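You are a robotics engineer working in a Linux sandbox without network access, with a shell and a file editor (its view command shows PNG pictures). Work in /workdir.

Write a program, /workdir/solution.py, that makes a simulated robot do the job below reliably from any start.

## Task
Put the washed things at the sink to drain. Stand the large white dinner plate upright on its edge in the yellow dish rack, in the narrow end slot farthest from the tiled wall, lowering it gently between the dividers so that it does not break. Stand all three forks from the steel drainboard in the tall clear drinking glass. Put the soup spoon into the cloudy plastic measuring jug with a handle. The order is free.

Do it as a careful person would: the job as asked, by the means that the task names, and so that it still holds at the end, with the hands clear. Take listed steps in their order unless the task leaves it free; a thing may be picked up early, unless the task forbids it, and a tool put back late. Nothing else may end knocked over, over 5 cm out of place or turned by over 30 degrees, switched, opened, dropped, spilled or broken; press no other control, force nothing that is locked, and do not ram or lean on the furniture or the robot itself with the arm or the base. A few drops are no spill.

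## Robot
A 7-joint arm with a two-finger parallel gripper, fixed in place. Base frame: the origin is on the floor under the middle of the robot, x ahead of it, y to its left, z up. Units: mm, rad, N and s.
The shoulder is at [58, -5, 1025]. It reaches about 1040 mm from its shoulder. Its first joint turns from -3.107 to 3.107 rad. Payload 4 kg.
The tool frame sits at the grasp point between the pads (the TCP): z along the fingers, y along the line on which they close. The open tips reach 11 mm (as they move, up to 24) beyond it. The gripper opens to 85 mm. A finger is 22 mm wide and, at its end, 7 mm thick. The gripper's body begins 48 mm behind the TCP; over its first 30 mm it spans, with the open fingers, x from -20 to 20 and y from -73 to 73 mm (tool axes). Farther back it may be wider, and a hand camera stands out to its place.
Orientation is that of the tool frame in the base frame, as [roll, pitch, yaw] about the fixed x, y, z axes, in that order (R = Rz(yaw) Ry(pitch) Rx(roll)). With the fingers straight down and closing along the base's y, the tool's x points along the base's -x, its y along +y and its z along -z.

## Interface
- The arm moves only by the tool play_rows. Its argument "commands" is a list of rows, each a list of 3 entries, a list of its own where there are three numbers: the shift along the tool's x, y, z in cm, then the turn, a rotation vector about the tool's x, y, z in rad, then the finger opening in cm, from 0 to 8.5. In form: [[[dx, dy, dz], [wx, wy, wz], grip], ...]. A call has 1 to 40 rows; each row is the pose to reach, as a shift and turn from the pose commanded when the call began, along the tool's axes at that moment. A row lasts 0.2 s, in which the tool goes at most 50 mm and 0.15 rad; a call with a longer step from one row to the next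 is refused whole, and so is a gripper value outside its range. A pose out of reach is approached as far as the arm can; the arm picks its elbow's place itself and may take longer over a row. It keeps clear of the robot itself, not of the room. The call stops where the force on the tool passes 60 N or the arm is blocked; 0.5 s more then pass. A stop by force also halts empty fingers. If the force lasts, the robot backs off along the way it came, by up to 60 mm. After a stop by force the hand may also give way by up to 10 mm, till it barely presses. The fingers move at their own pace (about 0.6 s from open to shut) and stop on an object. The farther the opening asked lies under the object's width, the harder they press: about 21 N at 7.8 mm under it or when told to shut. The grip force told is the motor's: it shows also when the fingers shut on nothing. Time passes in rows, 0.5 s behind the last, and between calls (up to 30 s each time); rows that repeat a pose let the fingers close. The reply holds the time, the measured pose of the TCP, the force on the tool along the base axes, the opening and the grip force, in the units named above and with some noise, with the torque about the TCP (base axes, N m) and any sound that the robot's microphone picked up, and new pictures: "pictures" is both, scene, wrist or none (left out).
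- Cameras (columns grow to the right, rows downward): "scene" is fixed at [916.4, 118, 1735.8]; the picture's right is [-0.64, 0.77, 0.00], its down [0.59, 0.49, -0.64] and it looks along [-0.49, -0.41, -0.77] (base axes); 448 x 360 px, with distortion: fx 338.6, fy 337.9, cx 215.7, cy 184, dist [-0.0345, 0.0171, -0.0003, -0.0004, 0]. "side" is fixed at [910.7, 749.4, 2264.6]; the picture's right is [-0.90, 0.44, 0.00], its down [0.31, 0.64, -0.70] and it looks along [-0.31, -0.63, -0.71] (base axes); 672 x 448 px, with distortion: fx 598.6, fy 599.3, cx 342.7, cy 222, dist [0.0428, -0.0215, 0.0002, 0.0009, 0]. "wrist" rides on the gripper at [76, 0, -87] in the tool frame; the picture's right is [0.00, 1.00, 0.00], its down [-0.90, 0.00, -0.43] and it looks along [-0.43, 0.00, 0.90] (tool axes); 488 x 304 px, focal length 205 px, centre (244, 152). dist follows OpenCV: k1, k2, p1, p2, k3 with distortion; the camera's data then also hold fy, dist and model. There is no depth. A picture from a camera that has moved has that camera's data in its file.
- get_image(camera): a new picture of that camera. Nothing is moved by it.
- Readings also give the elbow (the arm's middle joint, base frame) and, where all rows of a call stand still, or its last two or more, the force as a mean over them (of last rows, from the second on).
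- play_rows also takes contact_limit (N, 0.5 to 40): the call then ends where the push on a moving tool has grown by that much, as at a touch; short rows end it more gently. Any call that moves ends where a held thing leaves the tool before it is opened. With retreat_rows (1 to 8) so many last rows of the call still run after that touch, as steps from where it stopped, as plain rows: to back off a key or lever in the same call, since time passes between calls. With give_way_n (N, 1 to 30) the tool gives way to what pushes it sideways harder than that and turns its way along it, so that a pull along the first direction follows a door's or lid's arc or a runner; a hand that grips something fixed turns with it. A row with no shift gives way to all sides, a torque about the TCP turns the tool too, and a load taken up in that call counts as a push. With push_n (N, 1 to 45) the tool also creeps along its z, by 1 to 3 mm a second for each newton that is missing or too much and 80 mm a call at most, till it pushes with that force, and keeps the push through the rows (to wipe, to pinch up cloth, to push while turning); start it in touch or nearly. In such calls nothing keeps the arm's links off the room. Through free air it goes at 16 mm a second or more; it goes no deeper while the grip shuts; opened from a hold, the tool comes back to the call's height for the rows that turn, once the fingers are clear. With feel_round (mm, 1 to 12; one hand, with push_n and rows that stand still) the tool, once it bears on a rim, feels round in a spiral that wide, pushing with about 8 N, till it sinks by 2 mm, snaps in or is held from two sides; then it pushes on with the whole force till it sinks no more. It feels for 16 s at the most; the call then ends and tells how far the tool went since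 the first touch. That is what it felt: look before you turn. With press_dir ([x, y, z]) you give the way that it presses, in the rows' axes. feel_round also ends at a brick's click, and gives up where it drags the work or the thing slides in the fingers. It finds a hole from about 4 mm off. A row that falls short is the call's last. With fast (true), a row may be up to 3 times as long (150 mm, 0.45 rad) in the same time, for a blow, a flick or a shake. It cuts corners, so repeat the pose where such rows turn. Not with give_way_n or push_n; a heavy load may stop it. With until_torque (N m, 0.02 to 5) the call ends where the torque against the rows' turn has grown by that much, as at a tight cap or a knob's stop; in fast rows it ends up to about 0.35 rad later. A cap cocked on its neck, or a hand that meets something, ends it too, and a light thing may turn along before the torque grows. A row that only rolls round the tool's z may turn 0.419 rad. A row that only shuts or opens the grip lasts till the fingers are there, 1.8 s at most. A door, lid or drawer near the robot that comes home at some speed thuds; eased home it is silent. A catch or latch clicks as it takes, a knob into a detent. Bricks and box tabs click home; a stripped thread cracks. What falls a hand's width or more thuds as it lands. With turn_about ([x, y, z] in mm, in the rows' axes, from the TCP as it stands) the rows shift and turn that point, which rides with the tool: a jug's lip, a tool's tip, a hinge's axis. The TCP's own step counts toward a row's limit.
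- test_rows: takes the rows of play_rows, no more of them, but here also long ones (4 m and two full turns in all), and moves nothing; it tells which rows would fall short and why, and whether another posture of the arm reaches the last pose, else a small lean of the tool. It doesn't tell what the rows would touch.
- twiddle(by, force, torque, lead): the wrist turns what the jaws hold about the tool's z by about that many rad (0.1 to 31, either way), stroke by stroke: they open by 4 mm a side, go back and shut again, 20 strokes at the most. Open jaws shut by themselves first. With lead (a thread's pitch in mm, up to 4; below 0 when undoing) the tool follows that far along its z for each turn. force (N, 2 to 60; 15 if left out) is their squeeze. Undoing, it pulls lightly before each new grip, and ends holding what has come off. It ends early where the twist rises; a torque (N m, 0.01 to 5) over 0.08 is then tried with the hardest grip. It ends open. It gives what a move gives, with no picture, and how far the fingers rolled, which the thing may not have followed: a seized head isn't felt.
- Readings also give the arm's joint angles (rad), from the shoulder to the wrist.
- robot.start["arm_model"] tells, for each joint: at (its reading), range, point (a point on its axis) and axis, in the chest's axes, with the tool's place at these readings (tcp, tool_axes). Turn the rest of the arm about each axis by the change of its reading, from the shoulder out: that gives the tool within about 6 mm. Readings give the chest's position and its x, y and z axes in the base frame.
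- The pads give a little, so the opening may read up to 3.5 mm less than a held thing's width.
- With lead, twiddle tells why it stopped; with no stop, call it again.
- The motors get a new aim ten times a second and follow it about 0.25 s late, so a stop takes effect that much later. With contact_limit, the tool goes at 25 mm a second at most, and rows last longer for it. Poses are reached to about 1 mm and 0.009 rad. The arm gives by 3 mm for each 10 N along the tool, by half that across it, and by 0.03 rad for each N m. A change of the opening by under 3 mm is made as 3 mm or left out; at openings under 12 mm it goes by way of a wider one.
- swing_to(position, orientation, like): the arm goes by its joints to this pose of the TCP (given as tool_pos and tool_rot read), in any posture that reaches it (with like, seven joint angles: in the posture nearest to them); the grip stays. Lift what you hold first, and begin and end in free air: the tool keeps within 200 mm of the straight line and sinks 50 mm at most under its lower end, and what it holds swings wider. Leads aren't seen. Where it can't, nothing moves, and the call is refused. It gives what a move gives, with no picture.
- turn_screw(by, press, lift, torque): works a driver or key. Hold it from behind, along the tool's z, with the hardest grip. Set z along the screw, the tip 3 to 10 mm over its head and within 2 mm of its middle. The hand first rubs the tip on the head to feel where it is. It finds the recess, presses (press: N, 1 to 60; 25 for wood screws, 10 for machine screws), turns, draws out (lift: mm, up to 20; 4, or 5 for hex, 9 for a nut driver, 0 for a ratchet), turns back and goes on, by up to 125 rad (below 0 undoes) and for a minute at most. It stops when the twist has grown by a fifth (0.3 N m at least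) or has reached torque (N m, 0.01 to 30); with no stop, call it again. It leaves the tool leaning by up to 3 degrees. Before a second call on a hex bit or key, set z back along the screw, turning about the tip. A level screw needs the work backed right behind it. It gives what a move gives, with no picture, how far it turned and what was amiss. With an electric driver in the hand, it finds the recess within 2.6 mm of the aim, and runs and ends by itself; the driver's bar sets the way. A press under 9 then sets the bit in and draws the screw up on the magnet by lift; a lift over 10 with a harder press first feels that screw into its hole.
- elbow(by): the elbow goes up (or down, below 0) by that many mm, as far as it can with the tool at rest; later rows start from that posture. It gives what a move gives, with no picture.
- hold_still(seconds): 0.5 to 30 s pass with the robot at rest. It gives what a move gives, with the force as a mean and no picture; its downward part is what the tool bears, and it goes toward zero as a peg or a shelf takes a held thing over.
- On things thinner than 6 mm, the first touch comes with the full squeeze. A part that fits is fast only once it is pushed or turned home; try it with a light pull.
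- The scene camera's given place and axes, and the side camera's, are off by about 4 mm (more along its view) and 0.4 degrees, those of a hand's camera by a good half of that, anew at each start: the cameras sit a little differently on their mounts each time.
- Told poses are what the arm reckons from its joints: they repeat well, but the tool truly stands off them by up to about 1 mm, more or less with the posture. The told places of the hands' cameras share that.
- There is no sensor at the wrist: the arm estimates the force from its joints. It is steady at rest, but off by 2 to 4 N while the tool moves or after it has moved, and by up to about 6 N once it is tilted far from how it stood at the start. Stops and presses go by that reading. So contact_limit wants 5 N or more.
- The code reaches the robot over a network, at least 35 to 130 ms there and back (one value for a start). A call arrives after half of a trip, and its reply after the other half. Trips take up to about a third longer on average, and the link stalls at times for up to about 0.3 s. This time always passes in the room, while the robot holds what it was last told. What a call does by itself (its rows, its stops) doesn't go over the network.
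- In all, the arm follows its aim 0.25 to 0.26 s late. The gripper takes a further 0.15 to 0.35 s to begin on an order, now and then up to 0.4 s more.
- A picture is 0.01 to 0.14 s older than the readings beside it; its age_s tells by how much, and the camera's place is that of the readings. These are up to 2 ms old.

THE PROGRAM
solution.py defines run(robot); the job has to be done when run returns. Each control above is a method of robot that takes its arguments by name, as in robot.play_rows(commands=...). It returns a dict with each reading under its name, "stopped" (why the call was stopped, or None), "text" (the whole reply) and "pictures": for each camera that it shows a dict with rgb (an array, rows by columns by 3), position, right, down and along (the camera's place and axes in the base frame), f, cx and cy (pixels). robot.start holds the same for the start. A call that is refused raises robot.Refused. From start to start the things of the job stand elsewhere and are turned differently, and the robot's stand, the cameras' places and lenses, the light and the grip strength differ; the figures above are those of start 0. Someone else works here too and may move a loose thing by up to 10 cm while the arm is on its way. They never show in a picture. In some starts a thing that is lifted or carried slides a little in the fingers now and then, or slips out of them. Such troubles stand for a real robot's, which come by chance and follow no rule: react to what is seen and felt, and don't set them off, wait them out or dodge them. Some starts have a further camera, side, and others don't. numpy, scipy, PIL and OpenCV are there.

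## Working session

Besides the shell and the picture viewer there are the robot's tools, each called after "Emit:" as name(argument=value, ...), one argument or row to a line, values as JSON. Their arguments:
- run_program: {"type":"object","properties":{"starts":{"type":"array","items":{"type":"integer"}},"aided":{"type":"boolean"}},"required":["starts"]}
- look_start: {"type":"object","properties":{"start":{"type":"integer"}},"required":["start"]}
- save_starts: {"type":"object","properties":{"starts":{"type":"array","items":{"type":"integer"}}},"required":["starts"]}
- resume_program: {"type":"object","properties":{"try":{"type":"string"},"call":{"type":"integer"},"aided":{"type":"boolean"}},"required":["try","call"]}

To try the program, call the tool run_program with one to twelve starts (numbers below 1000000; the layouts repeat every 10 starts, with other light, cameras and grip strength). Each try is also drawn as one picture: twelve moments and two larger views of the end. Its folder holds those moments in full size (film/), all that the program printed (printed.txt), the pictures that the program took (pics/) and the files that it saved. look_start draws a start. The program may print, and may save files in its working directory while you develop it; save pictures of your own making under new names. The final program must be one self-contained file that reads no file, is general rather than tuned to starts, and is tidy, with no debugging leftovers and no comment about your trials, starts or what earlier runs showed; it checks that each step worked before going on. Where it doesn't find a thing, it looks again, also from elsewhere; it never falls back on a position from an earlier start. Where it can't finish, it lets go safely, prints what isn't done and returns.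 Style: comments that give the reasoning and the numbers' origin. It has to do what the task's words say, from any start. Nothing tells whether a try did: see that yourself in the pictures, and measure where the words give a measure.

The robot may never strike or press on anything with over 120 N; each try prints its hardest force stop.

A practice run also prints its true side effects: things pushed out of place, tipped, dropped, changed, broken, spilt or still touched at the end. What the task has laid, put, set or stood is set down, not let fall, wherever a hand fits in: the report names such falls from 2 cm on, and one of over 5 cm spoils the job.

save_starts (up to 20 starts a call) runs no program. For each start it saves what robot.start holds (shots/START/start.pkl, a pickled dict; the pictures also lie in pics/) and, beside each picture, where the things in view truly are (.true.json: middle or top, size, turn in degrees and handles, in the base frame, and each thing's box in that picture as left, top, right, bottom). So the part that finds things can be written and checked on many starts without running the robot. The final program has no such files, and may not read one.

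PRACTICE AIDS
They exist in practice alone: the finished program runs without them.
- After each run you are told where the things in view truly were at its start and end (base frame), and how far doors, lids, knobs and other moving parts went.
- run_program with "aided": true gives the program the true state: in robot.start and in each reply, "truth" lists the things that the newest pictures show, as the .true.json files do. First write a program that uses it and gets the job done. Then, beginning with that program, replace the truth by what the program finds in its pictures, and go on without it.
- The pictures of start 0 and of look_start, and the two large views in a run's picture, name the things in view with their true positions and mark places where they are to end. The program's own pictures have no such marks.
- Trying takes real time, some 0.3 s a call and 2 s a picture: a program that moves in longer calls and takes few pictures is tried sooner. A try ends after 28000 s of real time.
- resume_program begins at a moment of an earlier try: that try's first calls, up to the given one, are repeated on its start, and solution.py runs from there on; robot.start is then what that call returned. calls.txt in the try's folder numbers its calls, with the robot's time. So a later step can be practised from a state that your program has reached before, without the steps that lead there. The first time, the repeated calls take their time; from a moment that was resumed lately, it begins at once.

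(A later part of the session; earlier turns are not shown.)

```bash
cd /workdir && cat src/80_job.py
```

```text
# --------------------------------------------------------------------------
# The job
# --------------------------------------------------------------------------

# A way to get at a piece; onward is the posture that is to follow it.
Pick = namedtuple("Pick", "piece grip way onward cost")


class Job:
    def __init__(self, robot):
        self.arm = Arm(robot, first_rack(robot))
        self.planner = self.arm.planner
        self.random = np.random.default_rng(1)
        self.rack, self.plate = np.eye(4), None     # their poses
        self.vessels = {}       # the pose of each
        self.pieces = []        # the cutlery that lies on the board; empty: it has to be surveyed
        self.stowed = {GLASS: 0, JUG: 0}
        self.leaning = {}       # the heading toward which the handles lean in each vessel
        self.held = None        # the thing in the fingers, placed in the tool's frame
        self.board = 0.0        # the height at which the pads last felt the board
        self.way = None         # the poses of the tool that were last planned
        self.back = []          # the poses through which the hand gets back into free air
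        self.eyes = []          # the places from which it has looked
        self.failures = 0       # troubles since the last success

    # ---- knowing where things are

    def mark(self):
        """Enter the loose things among the planner's obstacles."""
        obstacles = self.planner.obstacles = fittings(self.rack)
        for vessel, where in self.vessels.items():
            obstacles[vessel.name] = [drum(where, vessel.mouth + 4, 0, vessel.height)]
            if vessel is JUG:
                handle = place(where, JUG_HANDLE)
                obstacles[vessel.name] += [rod(a, b, 12) for a, b in zip(handle, handle[1:])]
            if self.stowed[vessel]:
                obstacles["handles in " + vessel.name] = [
                    drum(where, vessel.mouth + 25, vessel.height, vessel.height + 50)]
        for piece in self.pieces:
            ends = place(piece.where, [(-88, 0, 2), (20, 0, 5), (48, 0, 0), (80, 0, 0)])
            obstacles[id(piece)] = [rod(*ends[:2], 10), rod(*ends[2:], piece.kind.stations[:, 1].max())]
        if self.plate is not None:
            obstacles["plate"] = [drum(self.plate, PLATE_RADIUS, -PLATE_DEPTH, 0)]

    def peer(self, spots, height=0, wanted=(1,), onward=None):
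        """Go where the camera best shows things of this height at the spots, each as much
        as it is wanted, and take a picture. A place just looked from is a poor choice."""
        count, spots = 700, np.reshape(spots, (-1, 3))
        aims = spots[self.random.choice(len(spots), count, p=wanted / np.sum(wanted))] + height / 2 * Z
        heading, spin, far, up, aside = self.random.uniform(
            (0, 0, 50, 290, -0.6), (2 * math.pi, 2 * math.pi, 260, 440, 0.6), (count, 5)).T
        eyes = aims * (1, 1, 0) + far[:, None] * level(heading) + up[:, None] * Z
        # The aim goes into the upper part of the picture, which the fingers leave free.
        gaze = pose(CAMERA[:3, 3], turns(X, aside) @ axes((-0.2, 0, 0.98), X))
        tools = pose(eyes, axes(aims - eyes, level(spin))) @ inverse(gaze)
        gain = sight(tools, spots, height, bool(self.held)) @ wanted
        costs = 8 * (1 - gain / gain.max())
        for eye in self.eyes[-4:]:
            costs += np.maximum(150 - np.linalg.norm(eyes - eye, axis=1), 0) / 40
        if not self.carry(tools[gain > 0, None], costs[gain > 0], onward):
            raise Trouble("the arm finds no place to look from")
        view = self.arm.look()
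        self.eyes.append(view.eye)
        return view

    def unveiled(self, views, jug=True):
        """The views without what the jug and the held thing cover."""
        balls = carried(self.vessels[JUG], vessel_balls(JUG)) if jug and JUG in self.vessels else np.zeros((0, 4))
        return [view.without(balls, carried(view.tool, self.arm.load)) for view in views]

    def look_at_rack(self):
        """Find the rack and the plate that lies on it, to 2 mm.

        The first look also sets the hand camera's mount and the frame of reckoning."""
        arm, views = self.arm, []
        arm.grip(85)
        spots = place(self.rack, grid((-120, 230), (-200, 130), 40, RACK_TOP).reshape(-1, 3))
        for _ in range(3):
            views += [self.peer(spots, 0, np.ones(len(spots))) for _ in range(2)]
            if self.plate is None:
                arm.mount = arm.mount + find_mount(views)
                views = [arm.view(view.picture, view.gap) for view in views]
            (rack, rack_seen), (plate, plate_seen) = refit_rack(views, self.rack), find_plate(views)
            if rack_seen > 0.25 and plate_seen > 0.5:
                if self.plate is None:
                    arm.reframe(arm.to_base @ rack)
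                    self.plate = inverse(rack) @ plate.where
                else:
                    self.rack, self.plate = rack, plate.where
                return self.mark()
        raise Trouble("the plate is not to be seen lying on the rack")

    def locate(self, vessel, guess, onward=None):
        """Make sure of a vessel's place: fresh pictures have to bear out a guess.

        The glass mostly scores 0.4 and more. Chance gives up to 0.33 in one picture and less
        in several, so each further look lowers the bar."""
        views = []
        for looks in range(1, 7):
            views += self.unveiled([self.peer(guess[:3, 3], vessel.height, onward=onward)], vessel is GLASS)
            found, score = refit_vessel(views, Thing(vessel, guess))
            if score > 0.38 - 0.02 * looks:
                self.vessels[vessel] = found.where
                return self.mark()
            guess = find_vessel(views, vessel)[0].where
        raise Trouble(f"the {vessel.name} is not to be seen")

    def missing(self, vessel):
        """How many of a vessel's pieces are neither in it nor seen lying."""
        return WANTED[vessel] - self.stowed[vessel] - sum(piece.kind.vessel is vessel for piece in self.pieces)

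    def survey(self):
        """Find all that is on the drainboard. Eight pictures show each part of it about three
        times; while a piece is missing, more are taken."""
        self.arm.grip(85)
        spots = grid((BOARD_X[0] + 40, BOARD_X[1] - 30), (BOARD_Y[0] + 20, BOARD_Y[1] - 40), 35).reshape(-1, 3)
        views, wanted = [], np.ones(len(spots))
        for count in (8, 4, 4):
            for height in (GLASS.height, 0) * (count // 2):
                views.append(self.peer(spots, height, wanted))
                wanted *= 1 - 0.35 * sum(sight(views[-1].tool[None], spots, z, False)[0] for z in (0, GLASS.height))
            self.locate(JUG, find_vessel(views, JUG)[0].where)
            plain = self.unveiled(views)
            self.pieces = find_pieces(plain)
            # The strong edges of cutlery could pass for the glass's faint ones.
            for view, piece in itertools.product(plain, self.pieces):
                view.hide(carried(piece.where, cutlery_balls(piece.kind)))
            self.locate(GLASS, find_vessel(plain, GLASS)[0].where)
            if all(self.missing(vessel) <= 0 for vessel in WANTED):
                break

    # ---- moving and holding

    def carry(self, ways, costs, onward=None):
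        """Swing to the beginning of the handiest way, which is then self.way. Returns whether
        that worked. A held piece stays over the board if it can, in case it slips."""
        rules = [None]
        if self.held:
            rules.insert(0, lambda tools: over_board((tools @ self.held.where)[..., :3, 3], 20))
        self.back = []
        for rule in rules:
            number = self.arm.reach(ways, costs, rule, onward)
            self.check_grip()
            if number is not None:
                self.way = ways[number]
                return True
        return False

    def move(self, *goals, **options):
        """A straight move that has to arrive."""
        arrived = self.arm.line(*goals, **options)
        self.check_grip()
        if not arrived:
            raise Trouble(f"a move ended early ({self.arm.reply['stopped'] or 'out of reach'})")

    def hold(self, thing):
        self.held = thing
        self.arm.load = np.zeros((0, 4)) if thing is None else carried(
            thing.where, plate_balls() if thing.kind is PLATE else cutlery_balls(thing.kind))

    def check_grip(self):
        """Nothing here is thinner than 2.4 mm, so shut fingers have lost their load."""
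        if self.held and self.arm.gap < 1:
            name = self.held.kind.name
            self.hold(None)
            raise Trouble(f"the {name} has slipped out of the fingers")

    def check_seat(self):
        """See how the held thing sits in the fingers (it scores 0.4 and more). Returns how far it has slid."""
        self.check_grip()
        seen, score = refit_held(self.arm.look(), self.held)
        if score < 0.28:
            raise Trouble(f"the {self.held.kind.name} does not sit in the fingers as it should")
        before = self.arm.load
        self.hold(seen)
        return np.linalg.norm(self.arm.load - before, axis=1).max()

    def feel_board(self, tool):
        """Lower the pads until they touch the board, then ease off by a millimetre."""
        arm = self.arm
        self.move(shifted(tool, (self.board + 6) * Z), contact_limit=8)
        if arm.line(shifted(tool, (self.board - 6) * Z), step=1, contact_limit=5):
            raise Trouble("the fingers do not find the board")
        height = arm.tool[2, 3] - tool[2, 3]
        if height > self.board + 4:
            raise Trouble("the fingers have landed on something")
        self.board = height
        self.move(shifted(tool, (height + 1) * Z))

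    # ---- planning for cutlery

    def free_descents(self, piece, grip, shift=(0, 0, 0)):
        """The ways down to a grip on a piece (or beside it by shift) that are free for the
        hand and, if the fingers are to close on it, for the piece on the way up."""
        planner, skip, balls = self.planner, (id(piece),), hand_balls(grip.opening)
        ways = descents(shifted(piece.where @ grip.tool, shift), planner.chain.points[1])
        ways = ways[planner.hand_room(ways, balls[PAD_BALLS:], skip).min(1) > 4]
        ways = ways[planner.swing_room(ways[:, 0], balls) > 16]
        free = planner.hand_room(ways, balls[:PAD_BALLS], skip + ("counter",)).min(1) > 2
        if grip.opening:
            load = carried(inverse(grip.tool), cutlery_balls(piece.kind))
            room = planner.hand_room(ways, load, skip + ("counter",))
            free &= room.min(1) > np.minimum(4, room[:, -1] - 1)
        return ways[free]

    def picks(self, piece, grips, pull=None):
        """The picks of a piece with these grips that the arm can follow. With pull, their
        ways go on by that shift and from there up again."""
        options = [(grip, way) for grip in grips for way in self.free_descents(piece, grip)]
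        if pull is not None:
            options = [(grip, np.concatenate([way, [shifted(way[-1], pull / 2)], up[::-1]])) for grip, way in options
                       if self.planner.hand_room(shifted(way[-1], pull / 2), hand_balls(0), (id(piece), "counter")) > 4
                       for up in self.free_descents(piece, grip, pull)]
        if not options:
            return []
        grips, ways = zip(*options)
        number, q, cost = self.planner.postures(np.array(ways), hand_balls(30))
        cost += 0.5 * travel(self.arm.joints, q[:, 0]) + [
            grips[k].cost + np.linalg.norm(ways[k][0, :2, 3] - ways[k][6, :2, 3]) / 300 for k in number]
        return [Pick(piece, grips[k], ways[k], q[n, 0], cost[n]) for n, k in enumerate(number)]

    def insertions(self, thing):
        """Ways of the tool that put a held piece into its vessel, and their costs.
        Each ends with the hand's way back."""
        vessel, balls = thing.kind.vessel, hand_balls(30)
        centre, inside = self.vessels[vessel][:3, 3], min(self.stowed[vessel], 2)
        skip = ("handles in " + vessel.name,)
        ways, costs = [], []
        for turn in np.radians(np.arange(-60, 61, 15) if inside else np.arange(0, 360, 15)):
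            heading = turn + self.leaning.get(vessel, 0)
            # A later piece comes to stand on the heads of those before it.
            for lift in 2 + 3 * inside + np.arange(0, 13, 4):
                way = insertion(thing.kind, centre, heading, lift) @ inverse(thing.where)
                way = np.concatenate([way, [shifted(way[-1], 70 * Z - 50 * level(heading))]])
                if (self.planner.hand_room(way, balls, skip).min() > 1
                        and self.planner.hand_room(way, balls, skip + (vessel.name,)).min() > 12):
                    ways.append(way)
                    costs.append(lift / 8 + 3 * abs(turn) * bool(inside))
                    break
        return np.reshape(ways, (-1, 5, 4, 4)), np.array(costs)

    def onward(self, thing):
        """The postures from which a held piece can go into its vessel, and their costs."""
        ways, costs = self.insertions(thing)
        number, q, cost = self.planner.postures(ways, hand_balls(30))
        return q[:, 0], cost + costs[number]

    def stowing_picks(self, pieces):
        """The picks from which these pieces can go straight into their vessels."""
        found = []
        for kind in CUTLERY:
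            alike = [piece for piece in pieces if piece.kind is kind]
            for grip in stowing_grips(kind) if alike else ():
                q, cost = self.onward(Thing(kind, inverse(grip.tool)))
                for pick in (pick for piece in alike if len(q) for pick in self.picks(piece, [grip])):
                    costs = cost + travel(pick.onward, q)
                    found.append(pick._replace(onward=q[np.argmin(costs)], cost=pick.cost + costs.min()))
        return found

    def raking_picks(self, piece):
        """The ways to draw a piece sideways, at best to where it can be stowed from."""
        found = []
        # Pushed at a slant it turns by some 20 degrees, so that is for want of a straight way.
        for side, slant, far in itertools.product((1, -1), (0, 0.4, -0.4), (40, 75, 110)):
            pull = side * far * turns(Z, slant) @ piece.where[:3, 1]
            path = pose(np.linspace(0.2, 1, 8)[:, None] * pull) @ piece.where
            if (self.planner.hand_room(path, cutlery_balls(piece.kind), (id(piece), "counter")).min() > 3
                    and over_board(place(path[-1], [100 * X, -100 * X]), 10).all()):
                after = Thing(piece.kind, shifted(path[-1], -8 * unit(pull)))
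                ease = 0 if self.stowing_picks([after]) else 2 if self.picks(after, shifting_grips(piece.kind)) else 8
                found += [pick._replace(onward=None, cost=pick.cost + ease + 4 * bool(slant) - far / 200)
                          for pick in self.picks(piece, rakes(side), pull)]
        return found
< truncated lines 276-293 >
...rip(pick.grip.opening)
        if not self.carry(pick.way[None], 0, pick.onward):
            raise Trouble(f"the arm finds no way to the {piece.kind.name}")
        self.back = pick.way[[6, 0]]
        self.move(pick.way[6], contact_limit=8)
        piece = self.check_place(piece, 14)
        self.feel_board(piece.where @ pick.grip.tool)
        return shifted(self.check_place(piece, 6).where, self.board * Z)

    def take(self, pick):
        """Pick a piece off the board."""
        arm, kind = self.arm, pick.piece.kind
        lying = self.come_down(pick)
        arm.grip(0)
        # The handles are 7 to 19 mm wide.
        if not 5 < arm.gap < pick.grip.opening - 9:
            raise Trouble(f"the fingers have shut to {arm.gap:.0f} mm, which is not the {kind.name}'s width")
        # Closing has drawn the piece into the plane between the pads.
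        seat = pick.grip.tool.copy()
        seat[[0, 2], 3] = (inverse(lying) @ arm.tool)[[0, 2], 3]
        self.hold(Thing(kind, inverse(seat)))
        self.pieces = [other for other in self.pieces if other is not pick.piece]
        self.mark()
        self.move(*pose(pick.way[[6, 0], :3, 3] - pick.way[7, :3, 3]) @ arm.aim, step=12)

    def rake(self, pick):
        """Draw a piece out of a place where the hand cannot close on it."""
        self.come_down(pick)
        start = shifted(self.arm.aim, 2 * Z)
        ahead, *up = pose(pick.way[[9, 10, -1], :3, 3] - pick.way[7, :3, 3]) @ start
        self.move(start, ahead, contact_limit=8)
        self.back, self.pieces = up, []
        # The fingers come off the piece before they rise.
        self.move(shifted(ahead, 6 * unit(start[:3, 3] - ahead[:3, 3])), *up, step=10)

    def lay_down(self):
        """Lay the held piece on a free part of the board where it is easy to take again."""
        arm, kind = self.arm, self.held.kind
        tool, opening = inverse(self.held.where), arm.gap + 10
        corners = [(x, y, finger_tip(opening)) for x in (-11, 11) for y in (-opening / 2 - 7, opening / 2 + 7)]
        grip = Grip(shifted(tool, max(0, -place(tool, corners)[:, 2].min()) * Z), opening, 0)
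        x, y, heading = self.random.uniform((300, -200, 0), (600, 200, 2 * math.pi), (300, 3)).T
        wheres = pose(np.column_stack([x, y, 0 * x]), turns(Z, heading))
        rooms = self.planner.hand_room(wheres, cutlery_balls(kind), ("counter",))
        fine = (rooms > 20) & over_board(place(wheres, [100 * X, -100 * X]), 20).all(-1)
        spots = [Thing(kind, where) for where in wheres[fine]]
        again = self.stowing_picks(spots)
        options = [(way, min((pick.cost for pick in again if pick.piece is spot), default=20) + max(70 - room, 0) / 25)
                   for spot, room in zip(spots, rooms[fine]) for way in self.free_descents(spot, grip)]
        if not options or not self.carry(*(np.array(column) for column in zip(*options))):
            raise Trouble(f"the arm finds no place to lay the {kind.name} down")
        way = self.way
        self.back = way[[6, 0]]
        self.move(way[6], contact_limit=8)
        # The first touch, of the piece or of the pads, ends the way down.
        arm.line(shifted(way[7], (self.board + 1) * Z), step=2, contact_limit=5)
        self.pieces.append(Thing(kind, way[7] @ inverse(grip.tool)))
        arm.grip(opening)
        self.hold(None)
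        self.move(way[6], way[0])
        self.mark()

    def enter(self):
        """Bring the held piece half way into its vessel. Returns the whole way."""
        arm, kind = self.arm, self.held.kind
        self.check_seat()
        q, cost = self.onward(self.held)
        onward = q[np.argmin(cost + travel(arm.joints, q))] if len(q) else None
        self.locate(kind.vessel, self.vessels[kind.vessel], onward)
        for _ in range(3):
            seat = self.held.where
            if not self.carry(*self.insertions(self.held)):
                raise Trouble(f"the arm cannot bring the {kind.name} into the {kind.vessel.name}")
            if self.check_seat() < 8:
                break
        path = self.way @ seat      # that of the piece, which stays as it is when the seat changes
        self.back = self.way[1::-1]
        self.move(*path[:2] @ inverse(self.held.where), step=10)
        self.check_seat()
        way = path @ inverse(self.held.where)
        self.back = way[2::-1]
        self.move(way[1], way[2], contact_limit=6)
        return way

    def stow(self):
        """Stand the held piece in its vessel."""
        arm, vessel = self.arm, self.held.kind.vessel
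        way = self.enter()
        # Only from here does the camera show the vessel again. It mostly scores over 0.22
        # and an empty place mostly less; in doubt it is looked for anew.
        if fit(self.unveiled([arm.look()], False), Thing(vessel, self.vessels[vessel]), (1, 1, 0, 0, 0, 0), 9)[1] < 0.22:
            self.move(way[1], way[0], step=10)
            way = self.enter()
        try:
            self.move(shifted(way[3], 20 * Z), contact_limit=6)
            arm.line(way[3], step=1.5, contact_limit=5)     # the tip may touch down earlier
            arm.grip(30)
            self.hold(None)
        finally:
            if not self.held:
                self.stowed[vessel] += 1
                self.leaning[vessel] = math.atan2(way[3, 1, 2], way[3, 0, 2])
        self.back = [way[4], shifted(way[4], 50 * Z)]
        self.move(*self.back, step=10)
        self.mark()

    def clear_board(self):
        """One step with the cutlery. Returns True once a survey finds none lying."""
        if self.plate is None:
            self.look_at_rack()
        if self.held:
            self.lay_down()
            self.pieces = []
        if not self.pieces:
            self.survey()
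            if not self.pieces:
                if any(self.missing(vessel) > 0 for vessel in WANTED):
                    raise Trouble("a piece of cutlery is not to be seen")
                return True
        if picks := self.stowing_picks(self.pieces):
            self.take(self.choose(picks))
            self.stow()
            self.failures = 0
        elif picks := [pick for piece in self.pieces for pick in self.picks(piece, shifting_grips(piece.kind))]:
            self.take(self.choose(picks))
            self.lay_down()
        elif picks := [pick for piece in self.pieces for pick in self.raking_picks(piece)]:
            self.rake(self.choose(picks))
        else:
            raise Trouble("the hand cannot get at the cutlery that is left")
        return False

    # ---- the plate

    def plate_ways(self):
        """Ways of the tool from beside the plate's rim to its place in the slot, and their costs."""
        flat = inverse(self.rack) @ pose(self.plate[:3, 3], axes(self.plate[:3, 2], self.rack[:3, 0]))
        ways, costs = [], []
        # Held steeper than the rim slopes, the lower finger's linkage can clear the hoops.
        # The best side is that over the aisle's front end, where the slot is.
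        for azimuth, steeper in itertools.product(range(0, 360, 6), (6, 10, 14, 19, 25)):
            cost = steeper / 5 + abs(azimuth - 234) / 6
            azimuth, pitch = math.radians(azimuth), RIM_SLOPE + math.radians(steeper)
            grip = shifted(flat @ plate_grip(azimuth, pitch), 3 * Z)
            back = grip @ pose(-42 * Z)
            inward = self.rack @ np.concatenate([[shifted(back, 110 * Z), back], between(back, grip, 3),
                                                 [shifted(grip, 55 * Z)]])
            if self.planner.hand_room(inward, hand_balls(PLATE_OPENING), ("plate",)).min() < 3:
                continue
            load = carried(inverse(plate_grip(azimuth, RIM_SLOPE)), plate_balls())
            heading = azimuth - math.pi
            for x, y in ((90, -170), (40, -180), (40, -110)):
                stages = np.array([(heading, pitch, *grip[:2, 3]), (heading, math.pi / 2, x, y),
                                   (-math.pi / 2, math.pi / 2, x, y),
                                   (-math.pi / 2, math.pi / 2 + RIM_SLOPE, 0, SLOT_BACK - 25)])
                steps = np.concatenate([np.linspace(a, b, 7)[1:] for a, b in zip(stages, stages[1:])])
                turning = self.rack @ np.array([hanging(*step, load) for step in steps])
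                if self.planner.hand_room(turning, np.vstack([hand_balls(5), load]), ("plate",)).min() > 15:
                    down = shifted(turning[-1], -(RACK_TOP + 25 - RACK_FLOOR) * Z)
                    ways.append(np.concatenate([inward[[0, 1, 4, 5]], turning, [down]]))
                    costs.append(cost + min(self.failures, 3) * self.random.random())
        return np.reshape(ways, (-1, 23, 4, 4)), np.array(costs)

    def take_plate(self):
        """Close the fingers on the plate's rim. Returns the way on from there."""
        arm, plate = self.arm, Thing(PLATE, self.plate)
        arm.grip(PLATE_OPENING)
        if not self.carry(*self.plate_ways()):
            raise Trouble("the arm finds no way to take the plate")
        way = self.way
        self.back = way[1::-1]
        for stage, step in ((1, 20), (2, 3)):
            plate, score = fit([arm.look()], plate, (1.5, 1.5, 1.5, 0.01, 0.01, 0), 5)
            shift = plate.where[:3, 3] - self.plate[:3, 3]
            if score < 0.45 or np.linalg.norm(shift) > 8:
                raise Trouble("the plate is no longer where it was")
            self.move(shifted(way[stage], shift), step=step, contact_limit=8)
        arm.grip(0)
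        if not 2 < arm.gap < 12:
            raise Trouble("the fingers have not closed on the plate's rim")
        self.hold(Thing(PLATE, inverse(plate_grip(0, RIM_SLOPE))))
        self.planner.obstacles.pop("plate")
        return np.concatenate([[arm.aim], way[3:-1]])

    def lower_plate(self):
        """Set the plate down in the slot that it hangs over, with its back at the hoops."""
        arm = self.arm
        now = inverse(self.rack) @ arm.aim @ self.held.where
        upright = Rot.align_vectors([-Y], [now[:3, 2]])[0].as_matrix() @ now[:3, :3]

        def tool(clear, height):
            """The plate clear mm from the hoops behind it and height over the rack's floor."""
            middle = (0, SLOT_BACK - PLATE_DEPTH - clear, RACK_FLOOR + PLATE_RADIUS + height)
            return self.rack @ pose(middle, upright) @ inverse(self.held.where)

        # The slot is 16 mm wider than the plate. If that meets a hoop, it tries to either side.
        for clear in (8, 3, 13):
            self.move(tool(clear, RACK_TOP + 10), step=8, rest=3)
            self.back = [arm.aim]
            if arm.line(tool(clear, 14), contact_limit=7):
                break
            self.check_grip()
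        else:
            raise Trouble("the plate does not go into the slot")
        self.move(tool(2, 14), step=2, rest=3)
        # The floor takes over the plate's 5 N of weight.
        hanging_force = arm.force[2]
        for height in range(12, -20, -2):
            self.move(tool(2, height), step=1, rest=3)
            if arm.force[2] > hanging_force + 3:
                return
        raise Trouble("the plate does not reach the rack's floor")

    def rack_plate(self):
        """Stand the plate in the end slot. Returns True once it is seen standing there."""
        arm = self.arm
        self.look_at_rack()
        way = self.take_plate()
        try:
            self.move(shifted(way[0], 15 * Z), step=3, rest=0)
            self.move(way[1], step=8)
            self.check_seat()
            self.back = []
            self.move(*way[2:], step=15)
            self.check_seat()
            self.lower_plate()
        except Trouble:
            if self.held:       # it goes back the way it came, to where it lay
                self.withdraw()
                nearest = np.argmin([sum(np.multiply(apart(tool, arm.aim), (1, 200))) for tool in way])
                arm.line(*way[max(nearest, 1):0:-1], step=15)
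                arm.line(way[0], step=2, contact_limit=7)
                arm.grip(PLATE_OPENING)
                self.hold(None)
                self.back = self.way[1::-1]
            raise
        # Let go, it leans back over the hoops by 14 degrees, until its foot meets those in
        # front. It follows the rear finger there, so the hand opens little by little.
        hinge = self.rack @ pose((0, SLOT_BACK, HOOP_TOP))
        placed = hinge @ pose(turn=turns(X, -0.22)) @ inverse(hinge) @ arm.tool @ self.held.where
        for opening in range(13, 86, 8):
            arm.grip(opening)
        self.hold(None)
        self.plate = placed
        self.mark()
        self.back = [arm.aim @ pose(-130 * Z)]
        self.move(*self.back, step=10)
        views = [arm.look()]
        for _ in range(3):
            plate, score = fit(views, Thing(PLATE, placed), (5, 5, 3, 0.035, 0.035, 0), 7)
            own = inverse(self.rack) @ plate.where
            # Between the hoops it can lean by 16 degrees at the most.
            if score > 0.4 and own[1, 2] < -0.93 and HOOP_Y[0] < own[1, 3] < HOOP_Y[1] and own[2, 3] < 150:
                return True
            views.append(self.peer(placed[:3, 3]))
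        raise Trouble("the plate is not seen standing in the slot")

    # ---- the whole

    def withdraw(self):
        """After a trouble, get the hand back into free air the way it came."""
        arm = self.arm
        if self.held is None and arm.opening == 0 and arm.gap > 1:
            arm.grip(arm.gap + 14)
        for goal in self.back:
            if goal[2, 3] > arm.aim[2, 3] + 2:
                arm.line(goal, contact_limit=15)
        self.back = []

    def persist(self, step, patience):
        """Repeat a step until it is done. Returns False after so many troubles in a row."""
        self.failures = 0
        for _ in range(60):
            try:
                if step():
                    return True
            except Trouble as trouble:
                print(f"Trouble: {trouble}.")
                self.withdraw()
                self.failures += 1
                if self.failures == patience:
                    break
                if not self.held:
                    self.pieces = []
        return False

    def free_hand(self):
        if self.held:
            self.lay_down()
        return True

    def work(self):
        undone = []
        cleared = self.persist(self.clear_board, 10)
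        for vessel, name in ((GLASS, "forks"), (JUG, "spoon")):
            if not cleared or self.stowed[vessel] < WANTED[vessel]:
                undone.append(f"{self.stowed[vessel]} of {WANTED[vessel]} {name} put into the {vessel.name}")
        if not (self.persist(self.free_hand, 4) and self.persist(self.rack_plate, 5)):
            undone.append("the plate does not stand in the end slot")
        print("Not done: " + "; ".join(undone) if undone else "All done.")


def run(robot):
    try:
        Job(robot).work()
    except Trouble as trouble:
        print(f"Nothing is done: {trouble}.")
```

```bash
cd /workdir && sed -n 270,298p src/80_job.py; cat src/30_arm.py; cat dev/acc2.py
```

```text
                    and over_board(place(path[-1], [100 * X, -100 * X]), 10).all()):
                after = Thing(piece.kind, shifted(path[-1], -8 * unit(pull)))
                ease = 0 if self.stowing_picks([after]) else 2 if self.picks(after, shifting_grips(piece.kind)) else 8
                found += [pick._replace(onward=None, cost=pick.cost + ease + 4 * bool(slant) - far / 200)
                          for pick in self.picks(piece, rakes(side), pull)]
        return found

    def choose(self, picks):
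        """The cheapest pick. After troubles chance has a say, so that not the same is tried over and over."""
        return min(picks, key=lambda pick: pick.cost + min(self.failures, 3) * self.random.random())

    # ---- handling cutlery

    def check_place(self, piece, leeway):
        """A lying piece as seen from close by. It scores about 0.6, and under 0.4 if it is amiss."""
        seen, score = fit(self.unveiled([self.arm.look()]), piece, (2, 1, 0, 0, 0, 0.01), 13)
        if score < 0.4 or apart(seen.where, piece.where)[0] > leeway:
            raise Trouble(f"the {piece.kind.name} is no longer where it was")
        return seen

    def come_down(self, pick):
        """Bring the pads down to the board at a piece. Returns its pose as seen from there."""
        arm, piece = self.arm, pick.piece
        arm.grip(pick.grip.opening)
        if not self.carry(pick.way[None], 0, pick.onward):
            raise Trouble(f"the arm finds no way to the {piece.kind.name}")
        self.back = pick.way[[6, 0]]
        self.move(pick.way[6], contact_limit=8)
        piece = self.check_place(piece, 14)
# --------------------------------------------------------------------------
# Moving the robot
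# --------------------------------------------------------------------------

class Arm:
    """The robot's controls and readings in the rack's frame."""

    def __init__(self, robot, rack):
        self.robot = robot
        self.reply = robot.hold_still(seconds=0.5)
        self.opening = min(85, self.gap)
        self.mount = np.zeros(3)            # how far the hand camera sits off its told place
        self.load = np.zeros((0, 4))        # spheres that cover what is held, in the tool's frame
        self.to_base = rack
        self.planner = Planner(Chain(robot.start, inverse(rack)))
        self.aim = self.tool

    def reframe(self, rack):
        """Go over to a better known frame of the rack."""
        self.aim = inverse(rack) @ self.to_base @ self.aim
        self.to_base = rack
        self.planner.chain = Chain(self.robot.start, inverse(rack))

    @property
    def tool(self):
        turn = Rot.from_euler("xyz", self.reply["tool_rot"]).as_matrix()
        return inverse(self.to_base) @ pose(self.reply["tool_pos"], turn)

    @property
    def joints(self):
        return np.array(self.reply["joint angles"])

    @property
    def gap(self):
        return self.reply["finger_gap"]

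    @property
    def force(self):
        return self.reply.get("mean force", self.reply["contact_force"]) @ self.to_base[:3, :3]

    @property
    def balls(self):
        return np.vstack([hand_balls(self.gap), self.load])

    def play(self, poses, **options):
        """One row for each pose. Returns whether the tool has come to the last one."""
        for k in range(0, len(poses), 40):
            steps = inverse(self.aim) @ poses[k:k + 40]
            rows = [[(step[:3, 3] / 10).tolist(), Rot.from_matrix(step[:3, :3]).as_rotvec().tolist(),
                     float(self.opening) / 10] for step in steps]
            self.reply = self.robot.play_rows(commands=rows, **options)
            self.aim = poses[k + len(rows) - 1]
            off, askew = apart(self.aim, self.tool)
            if self.reply["stopped"] or "out of reach" in self.reply["text"] or off > 12 or askew > 0.1:
                self.aim = self.tool
                return False
        return True

    def line(self, *goals, step=20, rest=1, **options):
        """Go straight through the goals by so many mm a row (and 0.005 rad for each mm)."""
        poses = [self.aim[None]]
        for goal in goals:
            far, angle = apart(poses[-1][-1], goal)
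            poses.append(between(poses[-1][-1], goal, max(1, math.ceil(max(far, angle / 0.005) / step))))
        return self.play(np.concatenate(poses[1:] + [goals[-1][None]] * rest), **options)

    def grip(self, opening):
        self.opening = opening
        self.play(self.aim[None])

    def swing(self, q, allowed=None):
        """Go to a posture by the joints, round the obstacles. Returns whether that worked."""
        chain = self.planner.chain
        route = self.planner.route(self.joints, q, self.balls, allowed)
        for goal in route or ():
            # Short swings keep the arm's own way close to the one that was checked.
            count = 1 + int(np.abs(goal - self.joints).max() / 0.9)
            for posture in np.linspace(self.joints, goal, count + 1)[1:]:
                tool = chain.pose(posture)
                base = self.to_base @ tool
                try:
                    self.reply = self.robot.swing_to(
                        position=base[:3, 3].tolist(), like=posture.tolist(),
                        orientation=Rot.from_matrix(base[:3, :3]).as_euler("xyz").tolist())
                except self.robot.Refused:
                    return False
                if self.reply["stopped"] or apart(tool, self.tool)[0] > 12:
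                    self.aim = self.tool
                    return False
                self.aim = tool
        return route is not None

    def reach(self, ways, costs=0.0, allowed=None, onward=None):
        """Swing to the beginning of the handiest of these ways of the tool, with an eye
        to the posture that comes after. Returns the way's number, or None."""
        free = self.planner.swing_room(ways[:, 0], self.balls) > 15
        free = np.nonzero(free if allowed is None else free & allowed(ways[:, 0]))[0]
        way, q, cost = self.planner.postures(ways[free], self.balls)
        cost = cost + np.broadcast_to(costs, len(ways))[free[way]] + travel(self.joints, q[:, 0])
        if onward is not None:
            cost = cost + travel(q[:, -1], onward)
        for k in np.argsort(cost)[:6]:
            if self.swing(q[k, 0], allowed):
                return free[way[k]]
        return None

    def view(self, picture, gap):
        return View(picture, gap, self.mount).within(self.to_base)

    def look(self):
        return self.view(self.robot.get_image(camera="wrist")["pictures"]["wrist"], self.gap)
import sys; sys.path.insert(0,'/workdir/dev')
from access import *
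def grips(kind,xs,leans,rolls):
    out=[]
    for x,lean,roll,side in itertools.product(xs,leans,rolls,(1,-1)):
        g=grip_on(kind,x,lean,side); pivot=pose((x,0,profile(kind,x)[1]-1))
        t=pivot@pose(turn=turns(X,math.radians(roll)))@inverse(pivot)@g.tool
        c=place(t,[(a*11,b*(g.opening/2+7),finger_tip(g.opening)) for a in(1,-1) for b in(1,-1)])
        out.append(shifted(t,-c[:,2].min()*Z))
    return np.array(out)
def presses(kind):
    out=[]
    for x,h,lean,spin in itertools.product((-88,-50,0,50),np.radians(np.arange(0,360,30)),np.radians((12,28,42)),range(4)):
        turn=axes(level(h)*math.sin(lean)-Z*math.cos(lean),level(h+spin*math.pi/2))
        out.append(pose(np.array([x,0,profile(kind,x)[1]+5])-24*turn[:,2],turn))
    return np.array(out)
def ways_of(tool,sh,leaning):
    W=list(descents(tool,sh))
    if leaning:
        home=unit((sh-tool[:3,3])*(1,1,0))
        for a,b,sl in ((0,0.35,0),(0,0.65,0),(0.8,0.6,0),(-0.8,0.6,0),(0,0.4,0.35)):
            h=turns(Z,a)@home; low=shifted(tool,25*Z)
            top=pose(tool[:3,3]*(1,1,0)+HOVER*Z+sl*150*h,turns(np.cross(Z,h),b)@tool[:3,:3])
            W.append(np.concatenate([[top],between(top,low,6),[tool]]))
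    return W
def feasible(j,p,tools,leaning,gap=24):
    pl=j.planner; tools=p.where@tools; balls=hand_balls(gap); skip=(id(p),)
    tools=tools[pl.hand_room(tools,balls[PAD_BALLS:],skip)>4]
    if len(tools): tools=tools[np.unique(pl.postures(tools[:,None],balls)[0])]
    if not len(tools): return False
    tools=tools[np.random.default_rng(0).permutation(len(tools))]
    for k in range(0,len(tools),10):
        W=np.array([w for t in tools[k:k+10] for w in ways_of(t,pl.chain.points[1],leaning)])
        W=W[(pl.hand_room(W,balls[PAD_BALLS:],skip).min(1)>4)&(pl.swing_room(W[:,0],balls)>16)&(pl.hand_room(W,balls[:PAD_BALLS],skip+('counter',)).min(1)>2)]
        if len(W) and len(pl.postures(W,balls)[0]): return True
    return False
base=((-80,-60,-30,-3,12),(0,18,-18,36,-36))
fine=((-85,-70,-50,-28,-3,12,45,65),range(-45,46,9))
G={k:dict(base=grips(k,*base,(0,)),fine=grips(k,*fine,(0,)),roll=grips(k,*fine,(12,-12)),press=presses(k)) for k in (FORK,SPOON)} if 0 else {k.name:dict(base=grips(k,*base,(0,)),fine=grips(k,*fine,(0,)),roll=grips(k,*fine,(12,-12)),press=presses(k)) for k in (FORK,SPOON)}
for seed in range(int(sys.argv[1]),int(sys.argv[2])):
    j,P=setup(seed)
    for k,p in enumerate(P):
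        g=G[p.kind.name]; j.pieces=[p]; j.stowed={GLASS:1,JUG:0}; j.mark()
        if feasible(j,p,g['base'],False): continue
        r=''
        for name in ('base','fine','roll','press'):
            r+=name[0].upper() if feasible(j,p,g[name],True,0 if name=='press' else 24) else '-'
        jug=j.planner.obstacles.pop('jug'); r+='J' if feasible(j,p,g['fine'],True) else '-'
        print(seed,k,r,p.kind.name,p.where[:2,3].round(),round(math.degrees(math.atan2(p.where[1,0],p.where[0,0]))),'jug',j.vessels[JUG][:2,3].round(),'glass',j.vessels[GLASS][:2,3].round(),'sh',j.planner.chain.points[1][:2].round(),flush=True)
```

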